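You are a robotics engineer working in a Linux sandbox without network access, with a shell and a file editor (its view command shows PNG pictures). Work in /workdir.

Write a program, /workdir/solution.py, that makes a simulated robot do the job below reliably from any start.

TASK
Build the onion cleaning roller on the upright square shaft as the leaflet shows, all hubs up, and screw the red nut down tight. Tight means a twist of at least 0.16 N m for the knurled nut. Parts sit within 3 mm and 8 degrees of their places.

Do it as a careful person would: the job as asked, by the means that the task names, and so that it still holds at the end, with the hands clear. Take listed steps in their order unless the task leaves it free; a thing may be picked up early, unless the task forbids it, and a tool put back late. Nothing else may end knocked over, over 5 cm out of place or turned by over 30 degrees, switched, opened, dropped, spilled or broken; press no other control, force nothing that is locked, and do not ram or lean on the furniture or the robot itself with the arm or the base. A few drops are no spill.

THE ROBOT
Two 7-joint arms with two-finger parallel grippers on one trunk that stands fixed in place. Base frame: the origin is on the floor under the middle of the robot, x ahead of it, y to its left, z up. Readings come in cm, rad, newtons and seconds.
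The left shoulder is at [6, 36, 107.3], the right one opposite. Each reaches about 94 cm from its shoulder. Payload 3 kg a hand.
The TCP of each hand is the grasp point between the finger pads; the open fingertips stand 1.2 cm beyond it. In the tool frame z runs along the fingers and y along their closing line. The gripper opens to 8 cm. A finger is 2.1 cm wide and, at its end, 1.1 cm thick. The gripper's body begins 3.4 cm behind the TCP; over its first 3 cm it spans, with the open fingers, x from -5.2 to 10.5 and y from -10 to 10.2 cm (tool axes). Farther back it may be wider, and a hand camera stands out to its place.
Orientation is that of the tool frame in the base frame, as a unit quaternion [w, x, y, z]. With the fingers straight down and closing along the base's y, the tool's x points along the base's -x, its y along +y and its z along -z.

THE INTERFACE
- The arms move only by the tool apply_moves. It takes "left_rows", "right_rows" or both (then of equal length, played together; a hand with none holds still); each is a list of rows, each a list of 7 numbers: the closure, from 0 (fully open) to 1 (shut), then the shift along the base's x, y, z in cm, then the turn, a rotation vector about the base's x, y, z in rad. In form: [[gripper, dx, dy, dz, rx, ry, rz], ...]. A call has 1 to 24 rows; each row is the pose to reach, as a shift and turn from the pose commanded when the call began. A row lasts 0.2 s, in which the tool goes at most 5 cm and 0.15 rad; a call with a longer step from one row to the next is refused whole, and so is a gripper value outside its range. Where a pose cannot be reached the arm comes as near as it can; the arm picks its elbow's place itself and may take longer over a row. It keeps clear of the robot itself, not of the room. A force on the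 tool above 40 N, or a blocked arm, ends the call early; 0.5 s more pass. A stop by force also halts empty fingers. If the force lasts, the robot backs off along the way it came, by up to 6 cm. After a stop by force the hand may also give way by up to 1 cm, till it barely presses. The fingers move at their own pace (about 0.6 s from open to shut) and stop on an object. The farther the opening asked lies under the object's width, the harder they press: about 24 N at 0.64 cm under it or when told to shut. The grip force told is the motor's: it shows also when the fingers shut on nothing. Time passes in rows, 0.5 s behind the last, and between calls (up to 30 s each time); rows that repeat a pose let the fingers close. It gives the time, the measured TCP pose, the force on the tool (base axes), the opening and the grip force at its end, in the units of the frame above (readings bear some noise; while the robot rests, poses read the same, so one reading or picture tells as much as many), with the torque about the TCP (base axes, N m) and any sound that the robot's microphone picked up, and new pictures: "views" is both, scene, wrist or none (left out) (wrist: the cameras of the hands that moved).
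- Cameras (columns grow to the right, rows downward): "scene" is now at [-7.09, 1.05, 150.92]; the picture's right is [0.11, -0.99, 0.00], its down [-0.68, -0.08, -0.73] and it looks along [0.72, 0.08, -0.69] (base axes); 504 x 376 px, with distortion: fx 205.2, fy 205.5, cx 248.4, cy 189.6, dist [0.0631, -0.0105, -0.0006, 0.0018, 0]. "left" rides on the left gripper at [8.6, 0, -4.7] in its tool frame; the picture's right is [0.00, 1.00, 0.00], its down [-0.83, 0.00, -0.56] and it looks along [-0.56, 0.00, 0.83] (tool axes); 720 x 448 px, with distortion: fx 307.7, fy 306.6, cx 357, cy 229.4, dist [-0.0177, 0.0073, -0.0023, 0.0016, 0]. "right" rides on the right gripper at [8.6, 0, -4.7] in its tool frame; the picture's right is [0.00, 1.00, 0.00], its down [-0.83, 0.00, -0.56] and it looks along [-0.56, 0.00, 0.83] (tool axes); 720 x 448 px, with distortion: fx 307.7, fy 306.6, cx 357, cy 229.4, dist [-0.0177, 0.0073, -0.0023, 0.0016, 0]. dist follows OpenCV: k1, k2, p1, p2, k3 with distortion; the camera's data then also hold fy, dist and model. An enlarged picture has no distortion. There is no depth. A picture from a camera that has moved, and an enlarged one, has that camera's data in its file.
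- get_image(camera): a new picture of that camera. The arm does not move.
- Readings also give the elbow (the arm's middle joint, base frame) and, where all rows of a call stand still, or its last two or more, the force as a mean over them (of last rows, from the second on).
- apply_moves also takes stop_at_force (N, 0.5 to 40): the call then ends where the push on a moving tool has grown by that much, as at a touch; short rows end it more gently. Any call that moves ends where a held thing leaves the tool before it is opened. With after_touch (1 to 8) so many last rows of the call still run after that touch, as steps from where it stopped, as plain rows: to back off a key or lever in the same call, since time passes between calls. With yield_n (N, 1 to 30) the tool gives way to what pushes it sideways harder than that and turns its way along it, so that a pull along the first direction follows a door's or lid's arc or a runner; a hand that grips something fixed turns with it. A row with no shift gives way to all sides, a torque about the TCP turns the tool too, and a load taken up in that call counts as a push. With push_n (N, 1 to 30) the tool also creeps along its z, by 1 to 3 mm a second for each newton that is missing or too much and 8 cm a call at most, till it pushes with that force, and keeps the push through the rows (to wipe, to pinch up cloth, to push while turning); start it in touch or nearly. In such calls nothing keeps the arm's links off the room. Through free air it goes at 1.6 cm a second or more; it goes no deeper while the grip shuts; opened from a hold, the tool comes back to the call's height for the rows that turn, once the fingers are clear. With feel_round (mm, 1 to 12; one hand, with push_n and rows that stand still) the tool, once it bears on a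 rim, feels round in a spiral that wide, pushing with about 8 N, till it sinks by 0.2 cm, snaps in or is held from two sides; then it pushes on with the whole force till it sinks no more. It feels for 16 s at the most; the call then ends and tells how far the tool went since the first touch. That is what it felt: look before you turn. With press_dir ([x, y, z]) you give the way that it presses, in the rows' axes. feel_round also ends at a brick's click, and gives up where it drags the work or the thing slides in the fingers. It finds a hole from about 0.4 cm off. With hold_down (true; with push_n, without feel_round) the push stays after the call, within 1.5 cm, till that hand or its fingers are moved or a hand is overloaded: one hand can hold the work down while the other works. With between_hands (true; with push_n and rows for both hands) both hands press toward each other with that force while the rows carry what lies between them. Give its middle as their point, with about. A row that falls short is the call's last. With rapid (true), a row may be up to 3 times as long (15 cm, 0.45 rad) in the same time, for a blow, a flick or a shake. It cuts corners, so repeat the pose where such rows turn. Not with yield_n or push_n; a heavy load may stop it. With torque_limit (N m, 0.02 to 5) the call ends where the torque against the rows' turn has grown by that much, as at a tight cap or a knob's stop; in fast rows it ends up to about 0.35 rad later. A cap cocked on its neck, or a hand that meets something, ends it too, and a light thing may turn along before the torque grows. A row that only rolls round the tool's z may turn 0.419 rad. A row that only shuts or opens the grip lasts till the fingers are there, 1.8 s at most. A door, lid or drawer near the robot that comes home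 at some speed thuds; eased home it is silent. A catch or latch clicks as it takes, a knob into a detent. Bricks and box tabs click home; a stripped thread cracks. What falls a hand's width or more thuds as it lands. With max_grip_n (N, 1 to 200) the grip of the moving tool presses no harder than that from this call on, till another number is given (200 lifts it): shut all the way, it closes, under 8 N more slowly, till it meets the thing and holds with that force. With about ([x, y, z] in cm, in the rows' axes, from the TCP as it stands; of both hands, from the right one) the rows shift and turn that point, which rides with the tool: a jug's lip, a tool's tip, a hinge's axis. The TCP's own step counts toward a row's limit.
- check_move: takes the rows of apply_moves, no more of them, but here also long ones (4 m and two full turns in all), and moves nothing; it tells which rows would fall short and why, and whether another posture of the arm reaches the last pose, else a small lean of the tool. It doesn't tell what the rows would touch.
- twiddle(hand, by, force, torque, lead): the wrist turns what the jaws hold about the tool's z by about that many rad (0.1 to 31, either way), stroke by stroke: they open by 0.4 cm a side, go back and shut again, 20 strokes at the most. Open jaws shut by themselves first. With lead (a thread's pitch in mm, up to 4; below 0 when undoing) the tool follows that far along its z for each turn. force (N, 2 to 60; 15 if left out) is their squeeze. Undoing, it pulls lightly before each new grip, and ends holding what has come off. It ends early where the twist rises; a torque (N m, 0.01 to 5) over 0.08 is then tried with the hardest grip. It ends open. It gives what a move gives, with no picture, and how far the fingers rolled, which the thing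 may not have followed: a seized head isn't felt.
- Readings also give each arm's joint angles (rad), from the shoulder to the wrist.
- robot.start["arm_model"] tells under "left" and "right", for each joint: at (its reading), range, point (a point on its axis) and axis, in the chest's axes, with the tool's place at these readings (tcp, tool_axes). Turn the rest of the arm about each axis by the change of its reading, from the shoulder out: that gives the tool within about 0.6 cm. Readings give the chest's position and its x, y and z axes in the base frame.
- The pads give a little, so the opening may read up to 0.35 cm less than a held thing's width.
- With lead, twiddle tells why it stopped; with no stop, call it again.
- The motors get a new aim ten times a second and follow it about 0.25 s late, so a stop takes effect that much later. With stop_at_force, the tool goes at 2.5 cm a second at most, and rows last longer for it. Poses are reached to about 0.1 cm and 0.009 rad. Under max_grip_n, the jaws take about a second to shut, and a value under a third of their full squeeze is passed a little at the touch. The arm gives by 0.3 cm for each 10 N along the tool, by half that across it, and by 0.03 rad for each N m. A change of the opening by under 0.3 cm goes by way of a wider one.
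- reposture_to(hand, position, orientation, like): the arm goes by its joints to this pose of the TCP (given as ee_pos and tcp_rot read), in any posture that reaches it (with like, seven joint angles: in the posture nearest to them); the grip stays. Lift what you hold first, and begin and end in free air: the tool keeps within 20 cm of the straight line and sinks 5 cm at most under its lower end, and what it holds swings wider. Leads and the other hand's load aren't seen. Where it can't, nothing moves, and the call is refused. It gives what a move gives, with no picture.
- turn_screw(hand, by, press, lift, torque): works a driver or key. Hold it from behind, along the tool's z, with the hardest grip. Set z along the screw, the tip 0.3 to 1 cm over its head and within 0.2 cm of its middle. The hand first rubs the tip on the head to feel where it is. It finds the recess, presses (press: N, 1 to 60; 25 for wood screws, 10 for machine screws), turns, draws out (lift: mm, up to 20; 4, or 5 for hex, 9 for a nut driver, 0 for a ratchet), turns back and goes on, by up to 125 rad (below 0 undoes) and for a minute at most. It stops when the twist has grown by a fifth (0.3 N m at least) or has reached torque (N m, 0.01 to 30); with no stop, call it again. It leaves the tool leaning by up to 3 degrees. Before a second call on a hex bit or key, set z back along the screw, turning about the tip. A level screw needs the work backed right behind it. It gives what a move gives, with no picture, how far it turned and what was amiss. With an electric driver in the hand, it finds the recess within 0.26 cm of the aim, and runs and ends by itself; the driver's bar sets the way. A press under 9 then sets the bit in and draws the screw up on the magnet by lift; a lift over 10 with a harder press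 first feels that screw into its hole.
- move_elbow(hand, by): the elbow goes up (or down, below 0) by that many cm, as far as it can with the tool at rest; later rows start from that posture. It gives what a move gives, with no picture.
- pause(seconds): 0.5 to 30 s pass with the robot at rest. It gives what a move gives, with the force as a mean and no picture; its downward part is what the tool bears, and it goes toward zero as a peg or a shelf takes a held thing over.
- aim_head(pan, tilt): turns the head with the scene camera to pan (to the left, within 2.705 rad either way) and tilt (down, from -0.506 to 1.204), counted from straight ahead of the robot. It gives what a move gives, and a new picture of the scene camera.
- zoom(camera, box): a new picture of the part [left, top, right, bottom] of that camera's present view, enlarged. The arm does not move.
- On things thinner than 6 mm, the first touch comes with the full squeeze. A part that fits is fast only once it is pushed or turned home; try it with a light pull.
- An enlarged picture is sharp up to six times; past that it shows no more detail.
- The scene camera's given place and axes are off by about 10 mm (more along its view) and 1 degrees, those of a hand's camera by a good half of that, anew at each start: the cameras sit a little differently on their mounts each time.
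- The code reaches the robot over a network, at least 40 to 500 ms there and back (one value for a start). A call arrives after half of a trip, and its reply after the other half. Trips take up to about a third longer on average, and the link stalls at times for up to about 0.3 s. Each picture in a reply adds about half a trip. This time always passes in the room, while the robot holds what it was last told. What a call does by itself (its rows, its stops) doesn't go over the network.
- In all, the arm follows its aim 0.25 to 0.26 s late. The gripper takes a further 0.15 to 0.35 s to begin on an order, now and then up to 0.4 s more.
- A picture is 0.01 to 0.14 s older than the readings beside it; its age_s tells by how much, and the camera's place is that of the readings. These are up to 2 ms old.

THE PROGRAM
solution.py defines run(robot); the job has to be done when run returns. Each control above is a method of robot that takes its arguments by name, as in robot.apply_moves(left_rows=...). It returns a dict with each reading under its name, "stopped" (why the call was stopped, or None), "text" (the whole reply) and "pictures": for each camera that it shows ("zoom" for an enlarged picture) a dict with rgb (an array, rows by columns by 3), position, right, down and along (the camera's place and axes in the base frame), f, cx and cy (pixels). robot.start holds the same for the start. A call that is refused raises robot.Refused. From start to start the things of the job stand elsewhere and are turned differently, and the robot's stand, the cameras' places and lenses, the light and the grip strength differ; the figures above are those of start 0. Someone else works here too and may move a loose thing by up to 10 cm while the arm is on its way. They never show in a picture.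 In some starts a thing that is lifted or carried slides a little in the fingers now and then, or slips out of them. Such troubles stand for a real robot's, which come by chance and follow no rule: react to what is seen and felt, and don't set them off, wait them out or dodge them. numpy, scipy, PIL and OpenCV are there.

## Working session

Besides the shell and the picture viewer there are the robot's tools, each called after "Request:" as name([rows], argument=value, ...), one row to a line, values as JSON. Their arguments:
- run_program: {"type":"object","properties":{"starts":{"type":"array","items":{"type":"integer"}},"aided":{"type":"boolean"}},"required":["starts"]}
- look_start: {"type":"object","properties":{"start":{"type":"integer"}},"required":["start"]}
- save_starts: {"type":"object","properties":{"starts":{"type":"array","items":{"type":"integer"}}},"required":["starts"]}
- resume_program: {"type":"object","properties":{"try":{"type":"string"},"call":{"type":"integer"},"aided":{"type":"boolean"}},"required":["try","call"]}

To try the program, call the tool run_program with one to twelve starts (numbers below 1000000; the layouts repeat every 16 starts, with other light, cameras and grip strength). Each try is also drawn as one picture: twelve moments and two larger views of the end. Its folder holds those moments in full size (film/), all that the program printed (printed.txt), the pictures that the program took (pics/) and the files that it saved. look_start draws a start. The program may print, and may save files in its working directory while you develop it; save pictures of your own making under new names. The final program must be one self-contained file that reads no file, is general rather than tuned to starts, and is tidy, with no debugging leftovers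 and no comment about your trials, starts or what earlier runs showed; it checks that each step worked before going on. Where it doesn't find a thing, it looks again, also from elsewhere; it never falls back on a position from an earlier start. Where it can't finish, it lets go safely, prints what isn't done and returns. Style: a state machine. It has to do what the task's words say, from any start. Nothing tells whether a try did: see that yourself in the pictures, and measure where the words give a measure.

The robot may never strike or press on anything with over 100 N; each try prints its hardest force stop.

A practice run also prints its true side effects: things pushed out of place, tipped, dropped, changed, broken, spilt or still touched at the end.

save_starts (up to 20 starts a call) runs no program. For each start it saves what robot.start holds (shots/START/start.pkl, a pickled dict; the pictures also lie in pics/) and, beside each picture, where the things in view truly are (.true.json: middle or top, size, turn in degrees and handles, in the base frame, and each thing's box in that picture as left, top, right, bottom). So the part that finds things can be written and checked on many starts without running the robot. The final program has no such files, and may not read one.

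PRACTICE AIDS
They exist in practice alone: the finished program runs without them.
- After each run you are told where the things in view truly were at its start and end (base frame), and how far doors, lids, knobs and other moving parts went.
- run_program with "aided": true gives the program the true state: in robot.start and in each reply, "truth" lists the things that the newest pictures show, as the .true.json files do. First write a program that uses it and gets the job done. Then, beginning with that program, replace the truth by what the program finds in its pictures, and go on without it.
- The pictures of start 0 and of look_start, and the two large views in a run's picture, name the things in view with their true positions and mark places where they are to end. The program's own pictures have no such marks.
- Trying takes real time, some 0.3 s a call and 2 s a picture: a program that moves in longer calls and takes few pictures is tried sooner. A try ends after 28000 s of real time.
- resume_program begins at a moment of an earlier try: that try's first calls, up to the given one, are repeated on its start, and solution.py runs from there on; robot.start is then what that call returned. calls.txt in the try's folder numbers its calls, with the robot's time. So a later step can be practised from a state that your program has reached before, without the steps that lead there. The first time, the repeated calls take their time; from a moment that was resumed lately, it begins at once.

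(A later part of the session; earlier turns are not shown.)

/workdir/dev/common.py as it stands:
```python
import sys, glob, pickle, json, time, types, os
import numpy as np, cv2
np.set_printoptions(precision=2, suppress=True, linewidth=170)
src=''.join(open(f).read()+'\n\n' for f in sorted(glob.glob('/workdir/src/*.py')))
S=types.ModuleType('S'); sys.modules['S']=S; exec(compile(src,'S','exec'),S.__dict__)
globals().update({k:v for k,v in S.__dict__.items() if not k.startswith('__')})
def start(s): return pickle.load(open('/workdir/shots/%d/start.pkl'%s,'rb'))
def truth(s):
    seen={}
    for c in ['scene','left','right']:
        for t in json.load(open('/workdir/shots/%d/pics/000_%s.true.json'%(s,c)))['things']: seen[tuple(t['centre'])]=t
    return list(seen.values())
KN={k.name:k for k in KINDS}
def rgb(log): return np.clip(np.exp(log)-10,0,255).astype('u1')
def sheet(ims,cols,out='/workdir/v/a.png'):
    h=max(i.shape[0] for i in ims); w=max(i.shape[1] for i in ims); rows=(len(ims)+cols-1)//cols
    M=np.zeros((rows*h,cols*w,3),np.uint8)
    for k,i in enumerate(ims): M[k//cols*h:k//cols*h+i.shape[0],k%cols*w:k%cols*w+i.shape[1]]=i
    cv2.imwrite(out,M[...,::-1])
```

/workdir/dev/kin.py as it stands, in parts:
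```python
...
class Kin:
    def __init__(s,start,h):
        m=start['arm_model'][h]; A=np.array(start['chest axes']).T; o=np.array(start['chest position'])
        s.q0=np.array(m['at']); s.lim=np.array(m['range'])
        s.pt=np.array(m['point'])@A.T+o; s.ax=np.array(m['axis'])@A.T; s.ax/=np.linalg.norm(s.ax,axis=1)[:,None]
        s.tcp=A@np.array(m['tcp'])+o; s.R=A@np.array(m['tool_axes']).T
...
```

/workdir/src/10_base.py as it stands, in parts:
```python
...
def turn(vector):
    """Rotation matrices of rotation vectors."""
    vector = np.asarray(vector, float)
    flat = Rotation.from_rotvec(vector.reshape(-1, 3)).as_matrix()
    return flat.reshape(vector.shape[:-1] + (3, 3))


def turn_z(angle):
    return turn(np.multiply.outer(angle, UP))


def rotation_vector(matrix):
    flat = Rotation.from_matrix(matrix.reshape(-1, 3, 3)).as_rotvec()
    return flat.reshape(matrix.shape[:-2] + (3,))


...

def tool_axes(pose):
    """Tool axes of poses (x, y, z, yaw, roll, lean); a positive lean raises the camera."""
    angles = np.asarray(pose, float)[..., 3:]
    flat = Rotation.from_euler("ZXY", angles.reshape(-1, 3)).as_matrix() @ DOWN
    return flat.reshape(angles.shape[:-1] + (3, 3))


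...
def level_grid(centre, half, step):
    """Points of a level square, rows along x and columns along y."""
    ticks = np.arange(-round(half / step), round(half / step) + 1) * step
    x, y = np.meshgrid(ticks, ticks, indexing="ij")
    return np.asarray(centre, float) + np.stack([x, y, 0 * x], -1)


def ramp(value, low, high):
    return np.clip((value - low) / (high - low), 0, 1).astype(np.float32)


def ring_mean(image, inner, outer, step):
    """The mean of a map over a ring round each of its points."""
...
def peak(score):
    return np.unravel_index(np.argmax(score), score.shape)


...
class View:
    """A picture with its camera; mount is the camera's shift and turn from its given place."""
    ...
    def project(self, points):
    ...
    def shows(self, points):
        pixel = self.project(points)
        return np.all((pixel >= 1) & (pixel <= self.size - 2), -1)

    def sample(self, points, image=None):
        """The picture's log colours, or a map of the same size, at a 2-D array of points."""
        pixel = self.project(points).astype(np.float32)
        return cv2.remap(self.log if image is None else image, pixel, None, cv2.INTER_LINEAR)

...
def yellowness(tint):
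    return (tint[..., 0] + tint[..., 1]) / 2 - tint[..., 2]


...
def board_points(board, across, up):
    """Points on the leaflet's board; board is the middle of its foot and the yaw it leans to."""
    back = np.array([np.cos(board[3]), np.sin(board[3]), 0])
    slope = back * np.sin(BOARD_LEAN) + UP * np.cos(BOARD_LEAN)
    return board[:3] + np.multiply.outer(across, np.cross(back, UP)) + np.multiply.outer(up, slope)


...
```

View /workdir/v/a.png

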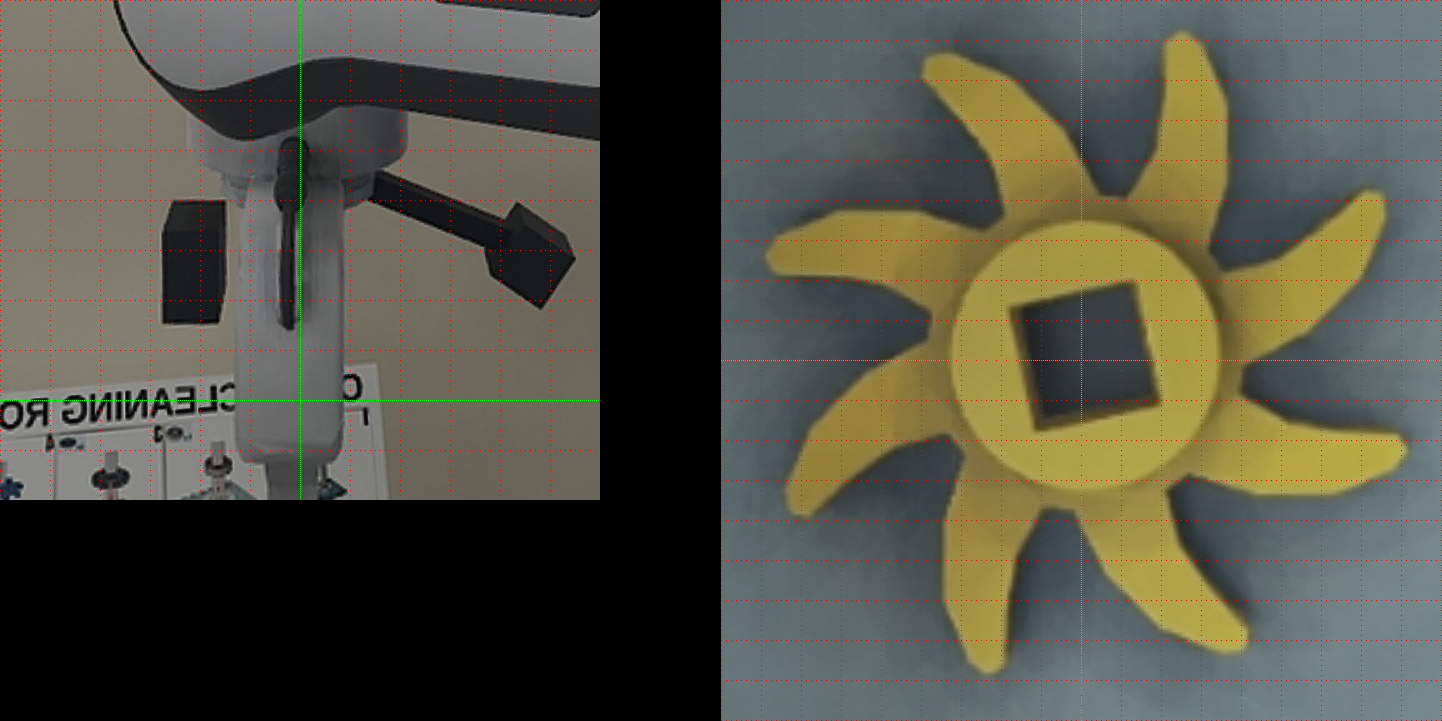

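```bash
cd /workdir; cat > src/20_parts.py <<'EOF'
# ----------------------------------------------------------------------------- finding parts

@dataclass(eq=False)
class Part:
    """A loose part; place is the middle of its underside."""
    kind: Kind
    place: np.ndarray
    score: float = 0.0
    yaw: float = 0.0


def colour_maps(tint):
    """How much each point has each colour of the kit, from its log colours against the table's."""
    bright, yellow = tint.mean(-1), yellowness(tint)
    red = tint[..., 0] - tint[..., 1]
    plain = ramp(np.abs(yellow), 0.3, 0.15) * ramp(np.abs(red), 0.22, 0.12)
    return {
        "blue": ramp(-yellow, 0.25, 0.5),
        "yellow": ramp(yellow, 0.3, 0.55) * ramp(red / np.maximum(yellow, 0.1), 0.9, 0.6),
        "red": ramp(red, 0.15, 0.35) * ramp(red / np.maximum(yellow, 0.1), 0.7, 1.1),
        "dark": ramp(-bright, 0.3, 0.55) * ramp(np.abs(yellow), 0.4, 0.25) * ramp(red, 0.3, 0.2),
        "table": plain * ramp(bright, -0.55, -0.35),
    }


def table_tint(view, centre, half, step, sample_at):
    """A level grid, its log colours against the table's round sample_at, and what is in view."""
    grid = level_grid(centre, half, step)
    around = level_grid(sample_at, 11, 0.5)
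    seen = view.shows(around) & (np.abs(around - sample_at).max(-1) > 4)
    if seen.sum() < 100:
        return grid, np.zeros(grid.shape, np.float32), np.zeros(grid.shape[:2], bool)
    colours = view.sample(around)[seen]
    light = colours[colours.mean(-1) >= np.percentile(colours.mean(-1), 30)]
    return grid, view.sample(grid) - np.median(light, 0), view.shows(grid)


def part_scores(tint, shown, step):
    """For each kind, a map of how well a part with its middle at each point fits the colours."""
    maps = {name: value * shown for name, value in colour_maps(tint).items()}

    def mean(name, inner, outer):
        return ring_mean(maps[name], inner, outer, step)

    def alone(radius):
        return ramp(mean("table", radius + 0.7, radius + 1.4), 0.3, 0.6)

    def star(colour):
        arms = mean(colour, 2.9, 3.7)
        return ((mean(colour, 1.1, 2.3) - mean(colour, 4.6, 5.4) - mean(colour, 0, 0.4) / 8)
                * ramp(arms, 0.12, 0.25) * ramp(arms, 0.95, 0.8) * alone(4.1))

    bright = tint.mean(-1)
    sectors = []
    for angle in np.arange(12) * np.pi / 6:
        def shifted(radius):
            warp = np.array([[1, 0, radius * np.cos(angle) / step],
                             [0, 1, radius * np.sin(angle) / step]])
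            return cv2.warpAffine(bright, warp, bright.shape[::-1])
        sectors.append(shifted(1.25) - (shifted(0.6) + shifted(2.0)) / 2)
    white_ring = np.sort(sectors, 0)[1:7].mean(0)
    return {
        BLUE: star("blue"),
        YELLOW: star("yellow"),
        PULLEY: (mean("yellow", 1.2, 2.4) - 2.5 * mean("yellow", 3.1, 3.9)) * alone(2.6),
        FLANGE: (mean("dark", 0, 2.7) - mean("dark", 3.3, 4.0)) * alone(2.9),
        NUT: (mean("red", 0.55, 1.3) - 2 * mean("red", 1.9, 2.6)) * alone(1.6),
        BEARING: 1.2 * (mean("red", 1.35, 1.7) - 1.5 * mean("red", 0, 1.0)
                        - mean("red", 2.3, 3.0)) * alone(2.1),
        SPACER: (white_ring / (np.abs(white_ring) + 0.06) * alone(1.5)
                 * ramp(mean("table", 1.05, 1.45), 0.6, 0.9)),
    }


def find_parts(view, room, centre, half, sample_at):
    """The loose parts that a picture shows on the table within half of centre."""
    step = 0.15
    grid, tint, shown = table_tint(view, np.r_[centre[:2], room.table + 1.2], half + 6, step, sample_at)
    shown &= ~room.hidden(view.place, grid)
    inside = np.abs(grid - centre)[..., :2].max(-1) < half
    found = []
    for kind, score in part_scores(tint, shown, step).items():
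        score = score * inside
        for _ in range(8):
            index = peak(score)
            if score[index] < 0.45:
                break
            found.append(Part(kind, np.r_[grid[index][:2], room.table], score[index]))
            score = score * (np.linalg.norm(grid - grid[index], axis=-1) > 1.6 * kind.radius)
    return distinct(found)


def distinct(parts):
    """The best of each group of sightings that would overlap."""
    kept = []
    for part in sorted(parts, key=lambda part: -part.score):
        if all(np.linalg.norm(part.place - other.place) > 0.6 * (part.kind.radius + other.kind.radius)
               for other in kept):
            kept.append(part)
    return kept


# ----------------------------------------------------------------------------- measuring parts

STAR_ARM = np.array([(0.96, -1.74), (1.72, -2.11), (2.66, -2.34), (3.51, -2.20), (3.69, -1.99),
                     (3.65, -1.77), (2.80, -1.54), (2.25, -1.25), (1.82, -0.87)])


def edge(corners, height, face, hole=False, spacing=0.22):
    """Rows of point, tangent, face normal and wall normal along an anticlockwise level outline."""
    rows = []
    for start, end in zip(corners[:-1], corners[1:]):
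        length = np.linalg.norm(end - start)
        along = (end - start) / length
        wall = np.zeros(2) if hole else np.array([along[1], -along[0]])
        count = max(1, round(length / spacing))
        for share in (np.arange(count) + 0.5) / count:
            rows.append([np.r_[start + share * (end - start), height], np.r_[along, 0],
                         face * UP, np.r_[wall, 0]])
    return rows


def circle(radius, height, face, hole=False):
    angles = np.linspace(0, 2 * np.pi, 41)
    return edge(radius * np.c_[np.cos(angles), np.sin(angles)], height, face, hole, spacing=9)


def outline(kind):
    """The edges of a kind of part, in its own frame."""
    top = kind.height
    rows = []
    for height, face in ((top, 1), (0, -1)):
        if kind.square:
            rows += edge(CORNERS[[0, 1, 2, 3, 0], :2] * 0.75, height, face, True, spacing=0.11)
        else:
            rows += circle(kind.bore, height, face, True)
    rows += circle(kind.grip_radius - 0.02, top, 1)
    if kind in (BLUE, YELLOW):
        for angle in np.arange(8) * np.pi / 4:
            arm = STAR_ARM @ turn_z(angle)[:2, :2].T
            rows += edge(arm, kind.shoulder, 1, spacing=0.5) + edge(arm, 0, -1, spacing=0.5)
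    elif kind is FLANGE:
        rows += circle(kind.radius, kind.shoulder, 1) + circle(kind.radius, 0, -1)
    elif kind is NUT:
        rows += circle(kind.radius - 0.02, 0.4, -1)
    else:
        rows += circle(kind.radius, 0, -1)
    if kind is BEARING:
        for height, face in ((top, 1), (0, -1)):
            rows += circle(1.27, height, face, True) + circle(1.8, height, face, True)
    return np.array(rows, np.float32)


OUTLINES = {kind: outline(kind) for kind in KINDS}


def edge_map(view, blur, hidden):
    """The picture's edge tensor at a blur in pixels, scaled to steps of log colour."""
    smooth = cv2.GaussianBlur(view.log, (0, 0), blur)
    scale = np.hypot(blur, 1.2) * 2.5 / 8
    across, down = (cv2.Sobel(smooth, -1, *order) * scale for order in ((1, 0), (0, 1)))
    tensor = np.stack([(across * across - down * down).mean(-1), (2 * across * down).mean(-1)], -1)
    return (tensor * (~hidden)[..., None]).astype(np.float32)


def edge_scores(view, tensor, kind, places, axes):
    """How well the outline lies on the picture's edges, for many poses of a part."""
    eye = np.einsum("nji,nj->ni", axes, view.place - places).astype(np.float32)
    point, tangent, face, wall = np.moveaxis(OUTLINES[kind], 1, 0)
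    visible = np.zeros((len(places), len(point)), bool)
    for normal in (face, wall):
        visible |= eye @ normal.T > np.sum(point * normal, -1) + 0.1
    to_world = np.swapaxes(axes, 1, 2)
    pixel = view.project(point @ to_world + places[:, None])
    along = view.project((point + 0.02 * tangent) @ to_world + places[:, None]) - pixel
    along /= np.linalg.norm(along, axis=-1, keepdims=True) + 1e-9
    value = cv2.remap(tensor, pixel.astype(np.float32), None, cv2.INTER_LINEAR)
    step = np.sqrt(np.maximum(value[..., 0] * (along[..., 1] ** 2 - along[..., 0] ** 2)
                              - value[..., 1] * 2 * along[..., 0] * along[..., 1], 0))
    return np.sum(step / (step + 0.12) * visible, 1) / np.maximum(visible.sum(1), 1)


def fit_part(view, kind, place, axes, spread, frame=np.eye(3), hidden=None):
    """Finds a part's pose near a guess by laying its outline on the picture's edges.

    spread bounds the shifts along the frame's axes, the tilts about its x and y and the spin
    about the part's own axis. Returns the middle of its underside, its axes and the score.
    """
    random = np.random.default_rng(0)
    spread = np.asarray(spread, float) * np.r_[np.ones(5), kind.square]
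    hidden = np.zeros(view.log.shape[:2], bool) if hidden is None else hidden
    pixels_per_cm = view.focal[0] / np.linalg.norm(view.place - place)
    middle = place + axes[:, 2] * kind.height / 2

    def poses(guesses):
        turned = turn(guesses[:, 3:5] @ frame[:, :2].T) @ axes @ turn_z(guesses[:, 5])
        return middle + guesses[:, :3] @ frame.T - turned[:, :, 2] * kind.height / 2, turned

    guesses = random.uniform(-1, 1, (4000, 6)) * spread
    for blur in (0.1, 0.08, 0.06, 0.045, 0.035, 0.028, 0.022, 0.018, 0.015, 0.015, 0.015, 0.015):
        tensor = edge_map(view, max(blur * pixels_per_cm, 0.7), hidden)
        scores = edge_scores(view, tensor, kind, *poses(guesses))
        best = guesses[np.argsort(-scores)[:40]]
        pick = random.integers(0, 40, (3, 500))
        jitter = random.normal(0, blur, (500, 6)) * [0.5, 0.5, 0.5, 0.25, 0.25, 0.3]
        stride = (best[pick[1]] - best[pick[2]]) * random.uniform(0, 0.7, (500, 1))
        guesses = np.r_[best, best[pick[0] // 2] + stride + jitter]
        guesses[:, :5] = np.clip(guesses[:, :5], -spread[:5], spread[:5])
        guesses[:, 5] *= kind.square
    places, turned = poses(best[:1])
    return places[0], turned[0], scores.max()
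EOF
cat > src/30_arm.py <<'EOF'
# ----------------------------------------------------------------------------- the room and the arms

def box_distance(points, half):
    """Distance from points, given in a box's own frame, to the box."""
    beyond = np.abs(points) - half
    return np.linalg.norm(np.maximum(beyond, 0), axis=-1) + np.minimum(beyond.max(-1), 0)


def post_distance(points, foot, radius, height):
    """Distance from points to an upright cylinder."""
    local = points - foot
    return box_distance(np.stack([np.hypot(local[..., 0], local[..., 1]), local[..., 2]], -1),
                        np.array([radius, height]))


class Room:
    """What is known of the table: the shaft with its stack, the leaflet and the loose parts."""

    def __init__(self, foot):
        self.foot = foot
        self.yaw = 0.0
        self.board = None
        self.stack = SEAT
        self.stack_radius = 2.9
        self.parts = []

    @property
    def table(self):
        return self.foot[2]

    def on_shaft(self, height):
        return self.foot + UP * height

    def board_frame(self):
        origin = board_points(self.board, 0.0, 0.0)
        across, up = (board_points(self.board, *unit) - origin for unit in np.eye(2))
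        return origin + up * BOARD_LENGTH / 2, np.c_[across, up, np.cross(across, up)]

    def fixture_distance(self, points):
        """Distance from points to the shaft and what is on it."""
        return np.minimum(post_distance(points, self.foot, 1.0, STUD_TOP),
                          post_distance(points, self.foot, self.stack_radius, self.stack))

    def board_distance(self, points):
        """Distance from points to the leaflet, and to the wall taken to stand close behind it."""
        if self.board is None:
            return np.full(points.shape[:-1], np.inf)
        middle, axes = self.board_frame()
        half = np.array([BOARD_WIDTH / 2, BOARD_LENGTH / 2, 0.3])
        behind = (points - self.board[:3]) @ [np.cos(self.board[3]), np.sin(self.board[3]), 0]
        return np.minimum(box_distance((points - middle) @ axes + [0, 0, 0.3], half), 20 - behind)

    def clutter_distance(self, points, but=None):
        """Distance from points to the base plate and the loose parts."""
        distance = box_distance((points - self.foot) @ turn_z(self.yaw),
                                np.array([PLATE_HALF, PLATE_HALF, SCREW_TOP]))
        for part in self.parts:
            if part is not but:
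                distance = np.minimum(distance, post_distance(points, part.place, part.kind.radius,
                                                              part.kind.height))
        return distance

    def hidden(self, eye, points):
        """Which points near the table lie on the base plate, or behind the leaflet or the stack."""
        covered = np.abs((points - self.foot) @ turn_z(self.yaw))[..., :2].max(-1) < 2.5
        middle, axes = self.board_frame()
        start, end = (eye - middle) @ axes, (points - middle) @ axes
        share = start[2] / np.where(start[2] == end[..., 2], 1e-9, start[2] - end[..., 2])
        crossing = start[:2] + share[..., None] * (end[..., :2] - start[:2])
        covered |= ((share > 0) & (share < 1.03)
                    & np.all(np.abs(crossing) < [BOARD_WIDTH / 2, BOARD_LENGTH / 2 + 0.5], -1))
        for height in np.arange(SEAT, min(self.stack, eye[2] - self.table - 1), 1.0):
            share = (self.table + height - eye[2]) / (points[..., 2:] - eye[2])
            crossing = eye + share * (points - eye) - self.foot
            covered |= np.hypot(crossing[..., 0], crossing[..., 1]) < self.stack_radius + 0.3
        return covered


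# Balls (x, y, z, radius) that cover the hand, in the tool frame.
HAND_BALLS = np.array(
    [(0, y, z, 2.2) for y in np.linspace(-8.3, 8.3, 9) for z in (-5.2, -7.8, -10.4)]
    + [(-4, y, z, 1.9) for y in (-1, 1) for z in (-4.8, -7)]
    + [(9, 0, -5.6, 2.3), (6, 0, -7.2, 1.2), (4, 0, -8.2, 1.2), (0, 0, -13, 5), (0, 6, -12.5, 3.2),
       (0, -6, -12.5, 3.2), (0, 0, -19.7, 6), (0, 0, -23.7, 6)], float)
# Balls (along the wrist's axis, along the forearm, radius) that cover the forearm, from the wrist.
FOREARM_BALLS = np.array([(0, 0, 5.5), (4, 0, 5.5), (7.5, 0, 5.5), (9.5, -5, 4), (9, -8, 4),
                          (8.5, -11, 4), (8, -14, 4.2), (5, -18, 5), (0, -22, 6), (0, -28, 6)], float)


def finger_balls(opening):
    """Balls that cover both fingers."""
    one = [(x, 0.55, z, 0.55) for x in (-0.6, 0, 0.6) for z in (0.65, -0.2)]
    one += [(0, 1.0, -1.3, 1.2), (0, 1.5, -2.6, 1.4)]
    return np.array([(x, side * (y + opening / 2), z, r) for x, y, z, r in one for side in (-1, 1)])


def part_balls(kind, place, axes):
    """Balls that cover a part with this pose."""
    angles = np.arange(8) * np.pi / 4
    ring = np.c_[np.cos(angles), np.sin(angles), 0 * angles] * (kind.radius - 0.9)
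    return np.c_[place + (ring + UP * kind.height / 2) @ axes.T, np.full(8, 1.0)]


class Arm:
    """One arm's kinematics, for many postures at a time."""

    def __init__(self, start, hand):
        model = start["arm_model"][hand]
        chest, origin = np.array(start["chest axes"]).T, np.array(start["chest position"])
        self.inward = 1.0 if hand == "right" else -1.0
        self.zero, self.limits = np.array(model["at"]), np.array(model["range"])
        self.points = np.array(model["point"]) @ chest.T + origin
        self.axes = np.array(model["axis"]) @ chest.T
        self.axes /= np.linalg.norm(self.axes, axis=1, keepdims=True)
        self.tcp = chest @ model["tcp"] + origin
        self.tool = Rotation.from_matrix(chest @ np.array(model["tool_axes"]).T).as_matrix()
        self.shoulder = self.points[1]

    def forward(self, joints):
        """The TCP, the tool's axes, and each joint's point and axis."""
        turns = turn(self.axes * (joints - self.zero)[..., None])
        rotation, shift = np.tile(np.eye(3), (len(joints), 1, 1)), np.zeros((len(joints), 3))
        points, axes = [], []
        for index, (point, axis) in enumerate(zip(self.points, self.axes)):
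            points.append(rotation @ point + shift)
            axes.append(rotation @ axis)
            rotation = rotation @ turns[:, index]
            shift = points[-1] - rotation @ point
        return rotation @ self.tcp + shift, rotation @ self.tool, np.stack(points, 1), np.stack(axes, 1)

    def toward(self, joints, poses):
        """The least joint motion toward poses, as the arm itself moves."""
        tcp, tool, points, axes = self.forward(joints)
        jacobian = np.concatenate([np.cross(axes, tcp[:, None] - points) / 100, axes], -1)
        error = np.c_[(poses[:, :3] - tcp) / 100,
                      rotation_vector(tool_axes(poses) @ np.swapaxes(tool, 1, 2))]
        normal = np.swapaxes(jacobian, 1, 2) @ jacobian + 1e-5 * np.eye(6)
        change = (jacobian @ np.linalg.solve(normal, error[..., None]))[..., 0]
        return joints + change / np.maximum(np.abs(change).max(1, keepdims=True) / 0.4, 1)

    def balls(self, joints, in_hand):
        """Centres and radii of the balls that cover the arm; in_hand come first."""
        tcp, tool, points, axes = self.forward(joints)
        hand = np.r_[in_hand, HAND_BALLS]
        forearm = points[:, 4] - points[:, 3]
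        along = axes[:, 4] * np.sign(np.sum(axes[:, 4] * forearm, -1, keepdims=True))
        centres = [tcp[:, None] + hand[:, :3] @ np.swapaxes(tool, 1, 2),
                   points[:, 4, None] + FOREARM_BALLS[:, :1] * self.inward * axes[:, 5, None]
                   + FOREARM_BALLS[:, 1:2] * along[:, None],
                   points[:, 3, None] + np.array([[-6], [0], [6]]) * axes[:, 3, None]]
        return np.concatenate(centres, 1), np.r_[hand[:, 3], FOREARM_BALLS[:, 2], 6.5, 6.5, 6.5]

    def slack(self, joints, poses):
        """How far the postures are from the joints' ends and from a stretched arm, in rad."""
        tcp = self.forward(joints)[0]
        ends = np.minimum(joints - self.limits[:, 0], self.limits[:, 1] - joints).min(1)
        reached = np.linalg.norm(tcp - poses[:, :3], axis=1) < 0.3
        return np.where(reached, np.minimum(ends - 0.12, joints[:, 3] - 0.62), -1.0)
EOF
cat > dev/a9.py <<'EOF'
from common import *
L=pickle.load(open('/workdir/dev/layouts.pkl','rb'))
allsc={}
for s in range(16):
    st=start(s); P,B=L[s]; room=Room(P); room.board=B; T=truth(s); line=''
    for h in HANDS:
        v=View(st['pictures'][h]); t=time.time()
        F=find_parts(v,room,P,48,P); dt=time.time()-t
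        fp=[]; got=set()
        for f in F:
            m=[i for i,t in enumerate(T) if t['name']==f.kind.name and np.hypot(*(np.array(t['centre'][:2])-f.place[:2]))<2.8]
            if m: got.add(m[0]); allsc.setdefault(f.kind.name,[]).append(f.score)
            else: fp.append((f.kind.name,f.place[:2].round().tolist(),round(float(f.score),2)))
        miss=[(t['name'].split()[1],t['centre'][:2]) for i,t in enumerate(T) if i not in got and v.shows(np.array(t['centre'])+[[3,3,0],[-3,-3,0],[3,-3,0],[-3,3,0]]).all()]
        print(s,h,round(dt,1),'FP',fp,'miss',miss)
for k,v in allsc.items(): print(k,np.percentile(v,[0,10,50,100]))
EOF
cd dev; python3 a9.py
```

```text
0 left 1.9 FP [] miss []
0 right 1.9 FP [('white spacer', [103.0, -19.0], 0.47)] miss []
1 left 2.1 FP [] miss []
1 right 2.1 FP [('end flange', [106.0, -17.0], 0.57)] miss []
2 left 2.2 FP [('white spacer', [82.0, -2.0], 0.65)] miss []
2 right 2.2 FP [('white spacer', [86.0, 36.0], 0.47)] miss [('star', [75.9, 17.9])]
3 left 2.2 FP [('yellow star', [90.0, -24.0], 0.85), ('end flange', [108.0, 26.0], 0.48)] miss [('pulley', [91.6, -26.3])]
3 right 2.0 FP [('blue star', [78.0, 23.0], 0.53)] miss [('star', [80.3, 21.4])]
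4 left 1.9 FP [('yellow star', [91.0, -24.0], 0.86), ('end flange', [108.0, 25.0], 0.64), ('end flange', [76.0, -33.0], 0.49), ('white spacer', [80.0, -15.0], 0.46)] miss [('pulley', [90.8, -24.3])]
4 right 1.7 FP [] miss [('star', [78.6, 19.7])]
5 left 1.7 FP [] miss []
5 right 1.7 FP [('end flange', [109.0, -16.0], 0.47)] miss []
6 left 1.9 FP [('white spacer', [79.0, -7.0], 0.59)] miss []
6 right 1.7 FP [] miss []
7 left 1.7 FP [('white spacer', [84.0, -4.0], 0.61)] miss []
7 right 1.7 FP [('yellow star', [65.0, 29.0], 0.52), ('white spacer', [82.0, 29.0], 0.47)] miss []
8 left 1.7 FP [('white spacer', [84.0, -4.0], 0.54)] miss []
8 right 1.8 FP [('end flange', [107.0, -17.0], 0.67), ('blue star', [73.0, 20.0], 0.48), ('white spacer', [79.0, 16.0], 0.47), ('white spacer', [87.0, 34.0], 0.47)] miss [('star', [76.8, 19.5])]
9 left 1.8 FP [('white spacer', [83.0, -8.0], 0.58)] miss []
9 right 1.7 FP [('end flange', [109.0, -16.0], 0.54), ('white spacer', [77.0, 10.0], 0.48)] miss []
10 left 1.7 FP [('yellow star', [89.0, -27.0], 0.87)] miss [('pulley', [88.4, -27.0])]
10 right 1.8 FP [('white spacer', [78.0, 27.0], 0.61), ('yellow star', [64.0, 29.0], 0.55), ('white spacer', [79.0, 25.0], 0.48)] miss []
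11 left 1.7 FP [('white spacer', [84.0, -7.0], 0.68), ('end flange', [110.0, 29.0], 0.47)] miss []
11 right 1.6 FP [('white spacer', [106.0, 42.0], 0.54)] miss []
12 left 1.7 FP [('end flange', [108.0, 26.0], 0.58)] miss []
12 right 1.6 FP [('end flange', [108.0, -18.0], 0.52), ('white spacer', [102.0, -17.0], 0.47)] miss [('star', [74.5, 20.4])]
13 left 1.6 FP [('white spacer', [82.0, -1.0], 0.64)] miss []
13 right 1.6 FP [] miss [('star', [90.6, 31.3])]
14 left 1.8 FP [('white spacer', [80.0, -35.0], 0.46)] miss []
14 right 2.0 FP [('end flange', [43.0, -57.0], 0.63), ('drive pulley', [94.0, -42.0], 0.56), ('white spacer', [78.0, -9.0], 0.46), ('white spacer', [72.0, -6.0], 0.46)] miss [('star', [92.8, -43.6])]
15 left 1.7 FP [('white spacer', [74.0, 6.0], 0.45)] miss []
15 right 1.6 FP [('white spacer', [78.0, 35.0], 0.46)] miss [('star', [74.9, 25.2])]
ball bearing [0.98 1.1  1.17 1.2 ]
end flange [0.47 0.78 1.   1.  ]
drive pulley [0.87 0.91 0.98 1.  ]
yellow star [0.83 0.87 0.87 0.98]
blue star [0.48 0.87 0.87 0.96]
white spacer [0.87 0.89 0.91 0.92]
knurled nut [0.65 0.74 0.93 0.99]
```

```bash
cd /workdir && ls -la . src dev runs && cat src/10_base.py
```

```text
.:
total 44
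drwxr-xr-x  9 agent agent 4096 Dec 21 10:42 .
drwxr-xr-x 22 root  root  4096 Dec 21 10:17 ..
drwxr-xr-x  2 agent agent 4096 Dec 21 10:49 dev
-rw-r--r--  1 agent agent  725 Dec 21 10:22 mont.py
drwxr-xr-x  2 agent agent 4096 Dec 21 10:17 pics
drwxr-xr-x  7 agent agent 4096 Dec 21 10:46 runs
drwxr-xr-x 18 agent agent 4096 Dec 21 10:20 shots
-rw-r--r--  1 agent agent 3882 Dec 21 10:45 solution.py
drwxr-xr-x  2 agent agent 4096 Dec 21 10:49 src
drwxr-xr-x  3 agent agent 4096 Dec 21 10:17 start0
drwxr-xr-x  2 agent agent 4096 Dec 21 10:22 v

dev:
total 76
drwxr-xr-x 2 agent agent 4096 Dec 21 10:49 .
drwxr-xr-x 9 agent agent 4096 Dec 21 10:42 ..
-rw-r--r-- 1 agent agent  928 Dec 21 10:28 a1.py
-rw-r--r-- 1 agent agent 2187 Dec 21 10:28 a2.py
-rw-r--r-- 1 agent agent 1684 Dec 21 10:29 a3.py
-rw-r--r-- 1 agent agent 1964 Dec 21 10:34 a4.py
-rw-r--r-- 1 agent agent 2631 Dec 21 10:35 a5.py
-rw-r--r-- 1 agent agent 1449 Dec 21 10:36 a6.py
-rw-r--r-- 1 agent agent  992 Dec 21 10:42 a7.py
-rw-r--r-- 1 agent agent  719 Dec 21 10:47 a8.py
-rw-r--r-- 1 agent agent  941 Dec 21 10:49 a9.py
-rw-r--r-- 1 agent agent 1083 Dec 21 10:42 common.py
-rw-r--r-- 1 agent agent 1340 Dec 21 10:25 e1.py
-rw-r--r-- 1 agent agent 1308 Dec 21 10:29 e2.py
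-rw-r--r-- 1 agent agent 1051 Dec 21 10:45 e3.py
-rw-r--r-- 1 agent agent  621 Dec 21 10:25 geo.py
-rw-r--r-- 1 agent agent 1233 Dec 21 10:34 kin.py
-rw-r--r-- 1 agent agent 2042 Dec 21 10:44 layouts.pkl
-rw-r--r-- 1 agent agent 2831 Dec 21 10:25 lib.py

runs:
total 28
drwxr-xr-x 7 agent agent 4096 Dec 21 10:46 .
drwxr-xr-x 9 agent agent 4096 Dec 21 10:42 ..
drwxr-xr-x 3 agent agent 4096 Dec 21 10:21 002_start1
drwxr-xr-x 4 agent agent 4096 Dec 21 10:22 003_start0
drwxr-xr-x 4 agent agent 4096 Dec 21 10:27 004_start0
drwxr-xr-x 4 agent agent 4096 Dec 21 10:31 005_start0
drwxr-xr-x 4 agent agent 4096 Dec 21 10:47 006_start0

src:
total 40
drwxr-xr-x 2 agent agent  4096 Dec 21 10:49 .
drwxr-xr-x 9 agent agent  4096 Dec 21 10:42 ..
-rw-r--r-- 1 agent agent 12022 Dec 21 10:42 10_base.py
-rw-r--r-- 1 agent agent  9817 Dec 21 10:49 20_parts.py
-rw-r--r-- 1 agent agent  8172 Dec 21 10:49 30_arm.py
"""Builds the onion cleaning roller on its shaft and screws the knurled nut down.

The hand cameras are calibrated on the four screws of the shaft's base plate. Each part is
then found, gripped from above, measured in the fingers, threaded on the shaft and let go to
slide home. Lengths are in cm, angles in rad, all in the robot's base frame.
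"""
from dataclasses import dataclass

import cv2
import numpy as np
from scipy.optimize import least_squares
from scipy.spatial.transform import Rotation


# ----------------------------------------------------------------------------- the kit

@dataclass(frozen=True)
class Kind:
    """A kind of part; heights count from its underside."""
    name: str
    colour: str
    radius: float
    height: float
    grip_radius: float
    shoulder: float     # the fingertips stay above this height
    bore: float         # radius of a round hole, or half the side of a square one
    square: bool = False


BEARING = Kind("ball bearing", "red", 2.1, 1.2, 2.1, 0.0, 1.02)
FLANGE = Kind("end flange", "dark", 2.9, 1.3, 1.5, 0.3, 0.73, True)
BLUE = Kind("blue star", "blue", 4.1, 1.8, 1.6, 0.8, 0.73, True)
YELLOW = Kind("yellow star", "yellow", 4.1, 1.8, 1.6, 0.8, 0.73, True)
SPACER = Kind("white spacer", "white", 1.5, 1.1, 1.5, 0.0, 1.02)
PULLEY = Kind("drive pulley", "yellow", 2.6, 1.6, 2.6, 0.0, 0.73, True)
NUT = Kind("knurled nut", "red", 1.6, 1.6, 1.6, 0.3, 0.42)
KINDS = (BEARING, FLANGE, BLUE, YELLOW, SPACER, PULLEY, NUT)
STEPS = (BEARING, FLANGE, BLUE, SPACER, YELLOW, SPACER, BLUE, SPACER, YELLOW, SPACER, BLUE,
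         FLANGE, BEARING, SPACER, PULLEY, NUT)

# The base plate and its shaft; heights count from the table.
PLATE_HALF, PLATE_TOP = 5.4, 0.9
SCREW_HALF, SCREW_TOP = 4.21, 1.15
SEAT, SQUARE_TOP, STUD_TOP = 2.4, 22.8, 24.8
THREAD_PITCH_MM = 1.25
CORNERS = np.array([[1, 1, 0], [-1, 1, 0], [-1, -1, 0], [1, -1, 0]], float)

# The leaflet's board, and its drawings as (across, up the board, +1 yellow or -1 blue).
BOARD_WIDTH, BOARD_LENGTH, BOARD_LEAN = 42.0, 30.4, np.radians(30)
DRAWINGS = ((-16.2, 4.5, 1), (14.0, 4.0, 1), (12.1, 4.0, -1), (15.9, 4.0, -1), (-16.3, 8.5, 1),
            (-8.1, 10.7, -1), (-8.1, 8.4, 1), (-0.2, 8.4, -1), (-16.2, 17.4, 1), (-16.2, 14.9, -1),
            (-8.2, 15.3, 1), (-0.1, 17.4, -1), (-0.1, 15.0, 1), (7.9, 15.3, -1), (15.9, 17.4, 1),
            (15.9, 14.9, -1), (7.9, 24.0, -1), (15.9, 21.7, -1))

# The gripper, in its tool frame.
FINGERTIP, FINGER_HALF, PALM, OPENING = 1.2, 1.05, 3.4, 8.0
DOWN = np.diag([-1.0, 1.0, -1.0])
UP = np.array([0.0, 0.0, 1.0])
HANDS = ("left", "right")


# ----------------------------------------------------------------------------- geometry

def turn(vector):
    """Rotation matrices of rotation vectors."""
    vector = np.asarray(vector, float)
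    flat = Rotation.from_rotvec(vector.reshape(-1, 3)).as_matrix()
    return flat.reshape(vector.shape[:-1] + (3, 3))


def turn_z(angle):
    return turn(np.multiply.outer(angle, UP))


def rotation_vector(matrix):
    flat = Rotation.from_matrix(matrix.reshape(-1, 3, 3)).as_rotvec()
    return flat.reshape(matrix.shape[:-2] + (3,))


def wrap(angle, period=2 * np.pi):
    return (angle + period / 2) % period - period / 2


def tool_axes(pose):
    """Tool axes of poses (x, y, z, yaw, roll, lean); a positive lean raises the camera."""
    angles = np.asarray(pose, float)[..., 3:]
    flat = Rotation.from_euler("ZXY", angles.reshape(-1, 3)).as_matrix() @ DOWN
    return flat.reshape(angles.shape[:-1] + (3, 3))


def pose_of(position, axes):
    return np.r_[position, Rotation.from_matrix(axes @ DOWN).as_euler("ZXY")]


def raised(pose, by):
    return pose + np.r_[0, 0, by, 0, 0, 0]


def level_grid(centre, half, step):
    """Points of a level square, rows along x and columns along y."""
    ticks = np.arange(-round(half / step), round(half / step) + 1) * step
    x, y = np.meshgrid(ticks, ticks, indexing="ij")
    return np.asarray(centre, float) + np.stack([x, y, 0 * x], -1)


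def ramp(value, low, high):
    return np.clip((value - low) / (high - low), 0, 1).astype(np.float32)


def ring_mean(image, inner, outer, step):
    """The mean of a map over a ring round each of its points."""
    reach = int(outer / step) + 1
    radius = np.hypot(*np.mgrid[-reach:reach + 1, -reach:reach + 1]) * step
    kernel = ramp(radius, inner - step / 2, inner + step / 2) * ramp(radius, outer + step / 2,
                                                                     outer - step / 2)
    return cv2.filter2D(image, -1, kernel / kernel.sum(), borderType=cv2.BORDER_CONSTANT)


def peak(score):
    return np.unravel_index(np.argmax(score), score.shape)


# ----------------------------------------------------------------------------- pictures

class View:
    """A picture with its camera; mount is the camera's shift and turn from its given place."""

    def __init__(self, picture, mount=np.zeros(6)):
        self.picture = picture
        self.log = np.log(np.asarray(picture["rgb"], np.float32) + 10)
        axes = np.array([picture["right"], picture["down"], picture["along"]], float).T
        self.given_axes = Rotation.from_matrix(axes).as_matrix()
        self.given_place = np.array(picture["position"], float)
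        self.focal = np.array([picture["f"], picture.get("fy", picture["f"])], float)
        self.middle = np.array([picture["cx"], picture["cy"]], float)
        self.size = np.array(self.log.shape[1::-1])
        self.remount(mount)

    def remount(self, mount):
        self.place = self.given_place + self.given_axes @ mount[:3]
        self.axes = self.given_axes @ turn(mount[3:])

    def project(self, points):
        local = (points - self.place) @ self.axes
        flat = np.clip(local[..., :2] / np.maximum(local[..., 2:], 1e-3), -1.7, 1.7)
        if self.picture.get("dist") is not None:
            k1, k2, p1, p2, k3 = self.picture["dist"]
            x, y = flat[..., 0], flat[..., 1]
            r = x * x + y * y
            gain = 1 + r * (k1 + r * (k2 + r * k3))
            flat = np.stack([x * gain + 2 * p1 * x * y + p2 * (r + 2 * x * x),
                             y * gain + p1 * (r + 2 * y * y) + 2 * p2 * x * y], -1)
        return flat * self.focal + self.middle

    def shows(self, points):
        pixel = self.project(points)
        return np.all((pixel >= 1) & (pixel <= self.size - 2), -1)

    def sample(self, points, image=None):
        """The picture's log colours, or a map of the same size, at a 2-D array of points."""
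        pixel = self.project(points).astype(np.float32)
        return cv2.remap(self.log if image is None else image, pixel, None, cv2.INTER_LINEAR)

    def tint(self, window):
        """Log colours against the median of their surroundings."""
        rgb = np.ascontiguousarray(self.picture["rgb"], np.uint8)
        return self.log - np.log(cv2.medianBlur(rgb, window | 1).astype(np.float32) + 10)


def tealness(tint):
    red, green, blue = np.moveaxis(tint, -1, 0)
    return ramp(green - red, 0.12, 0.24) * ramp(np.abs(blue - green - 0.05), 0.3, 0.18)


def yellowness(tint):
    return (tint[..., 0] + tint[..., 1]) / 2 - tint[..., 2]


def find_plate(views):
    """The rough middle of the teal base plate's top, or None."""
    step, best, found = 0.5, 0.6, None
    maps = [tealness(view.tint(view.size[0] // 5)) for view in views]
    for height in np.arange(56.0, 96.0, 2.0):
        grid = level_grid([55, 0, height], 75, step)
        score = 0
        for view, teal in zip(views, maps):
            flat = view.sample(grid, teal)
            score = score + np.maximum(ring_mean(flat, 3.2, 5.2, step) - ring_mean(flat, 8, 10, step)
                                       - ring_mean(flat, 0, 2.3, step) / 2 - 0.3, 0)
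        if score.max() > best:
            best, found = score.max(), grid[peak(score)]
    return found


def find_screws(view, middle):
    """Pixels of the base plate's screws, each with its direction from the plate's middle."""
    step = 0.035
    grid = level_grid(middle, 9.5, step)
    flat, shown = view.sample(grid), view.shows(grid)
    rim = shown & (np.abs(grid - middle).max(-1) > 7)
    if rim.sum() < 2000:
        return []
    teal = (tealness(cv2.GaussianBlur(flat, (0, 0), 2) - np.median(flat[rim], 0)) > 0.5) & shown
    teal = cv2.morphologyEx(teal.astype(np.uint8), cv2.MORPH_OPEN, np.ones((11, 11), np.uint8))
    count, labels, stats, _ = cv2.connectedComponentsWithStats(teal)
    large = [k for k in range(1, count) if stats[k, cv2.CC_STAT_AREA] * step ** 2 > 12]
    if not large:
        return []
    box = cv2.minAreaRect(np.argwhere(np.isin(labels, large)).astype(np.float32))
    if max(abs(side * step / (2 * PLATE_HALF) - 1) for side in box[1]) > 0.2:
        return []
    grey = flat.mean(-1)
    socket = ring_mean(grey, 0.3, 0.46, step) - ring_mean(grey, 0, 0.22, step)
    screws = []
    for corner in cv2.boxPoints(box):
        arm = corner - box[0]
        row, column = np.round(box[0] + arm * SCREW_HALF / PLATE_HALF).astype(int) - 14
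        window = socket[max(row, 0):row + 29, max(column, 0):column + 29]
        if window.shape != (29, 29) or window.max() < 0.15:
            continue
        weight = np.maximum(window - 0.7 * window.max(), 0)
        spot = np.einsum("ij,ijk->k", weight, grid[row:row + 29, column:column + 29]) / weight.sum()
        around = teal[max(row - 8, 0):row + 37, max(column - 8, 0):column + 37].mean()
        if around > 0.25 and max(abs(i - 14) for i in peak(window)) < 12:
            screws.append((np.arctan2(arm[1], arm[0]), view.project(spot)))
    return screws


def calibrate(sightings, middle):
    """Fits a camera's mount to its (view, screws) of the plate.

    Returns the mount, the middle of the screws, the plate's yaw and the misfit in pixels.
    """
    yaw = wrap(sightings[0][1][0][0] - np.pi / 4, np.pi / 2)

    def misfit(guess):
        errors = []
        for view, screws in sightings:
            view.remount(guess[:6])
            index = [round((angle - yaw - np.pi / 4) / (np.pi / 2)) % 4 for angle, _ in screws]
            points = guess[6:9] + (CORNERS[index] * guess[10]) @ turn_z(guess[9]).T
            errors.extend((view.project(points) - [pixel for _, pixel in screws]).ravel())
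        return np.r_[errors, guess[:3] * 0.3, guess[3:6] * 20, (guess[10] - SCREW_HALF) * 100]

    first = least_squares(misfit, np.r_[np.zeros(6), middle, yaw, SCREW_HALF])
    fit = least_squares(misfit, first.x, loss="cauchy", f_scale=0.8)
    return fit.x[:6], fit.x[6:9], fit.x[9], np.median(np.abs(fit.fun[:-7]))


def board_points(board, across, up):
    """Points on the leaflet's board; board is the middle of its foot and the yaw it leans to."""
    back = np.array([np.cos(board[3]), np.sin(board[3]), 0])
    slope = back * np.sin(BOARD_LEAN) + UP * np.cos(BOARD_LEAN)
    return board[:3] + np.multiply.outer(across, np.cross(back, UP)) + np.multiply.outer(up, slope)


def find_board(views, foot):
    """Where the leaflet stands, by the blue and yellow of its drawings, or None."""
    maps = [np.clip(cv2.GaussianBlur(yellowness(view.tint(41)), (0, 0), 1.5), -0.2, 0.2) / 0.2
            for view in views]
    step, best, found = 0.5, 0.0, None
    grid = level_grid(foot, 70, step)
    layers = {}
    for _, up, _ in DRAWINGS:
        points = grid + UP * up * np.cos(BOARD_LEAN)
        layers[up] = (sum(view.sample(points, tint) for view, tint in zip(views, maps))
                      / np.maximum(sum(view.shows(points) for view in views), 2)).astype(np.float32)
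    for yaw in np.radians(np.arange(0, 360, 1.5)):
        score = 0
        for across, up, sign in DRAWINGS:
            shift = board_points(np.r_[0, 0, 0, yaw], across, up) / step
            warp = np.array([[1, 0, -shift[1]], [0, 1, -shift[0]]])
            score = score + sign * cv2.warpAffine(layers[up], warp, grid.shape[:2])
        if score.max() > best:
            best, found = score.max(), np.r_[grid[peak(score)], yaw]
    return found if best > 0.2 * len(DRAWINGS) else None
```

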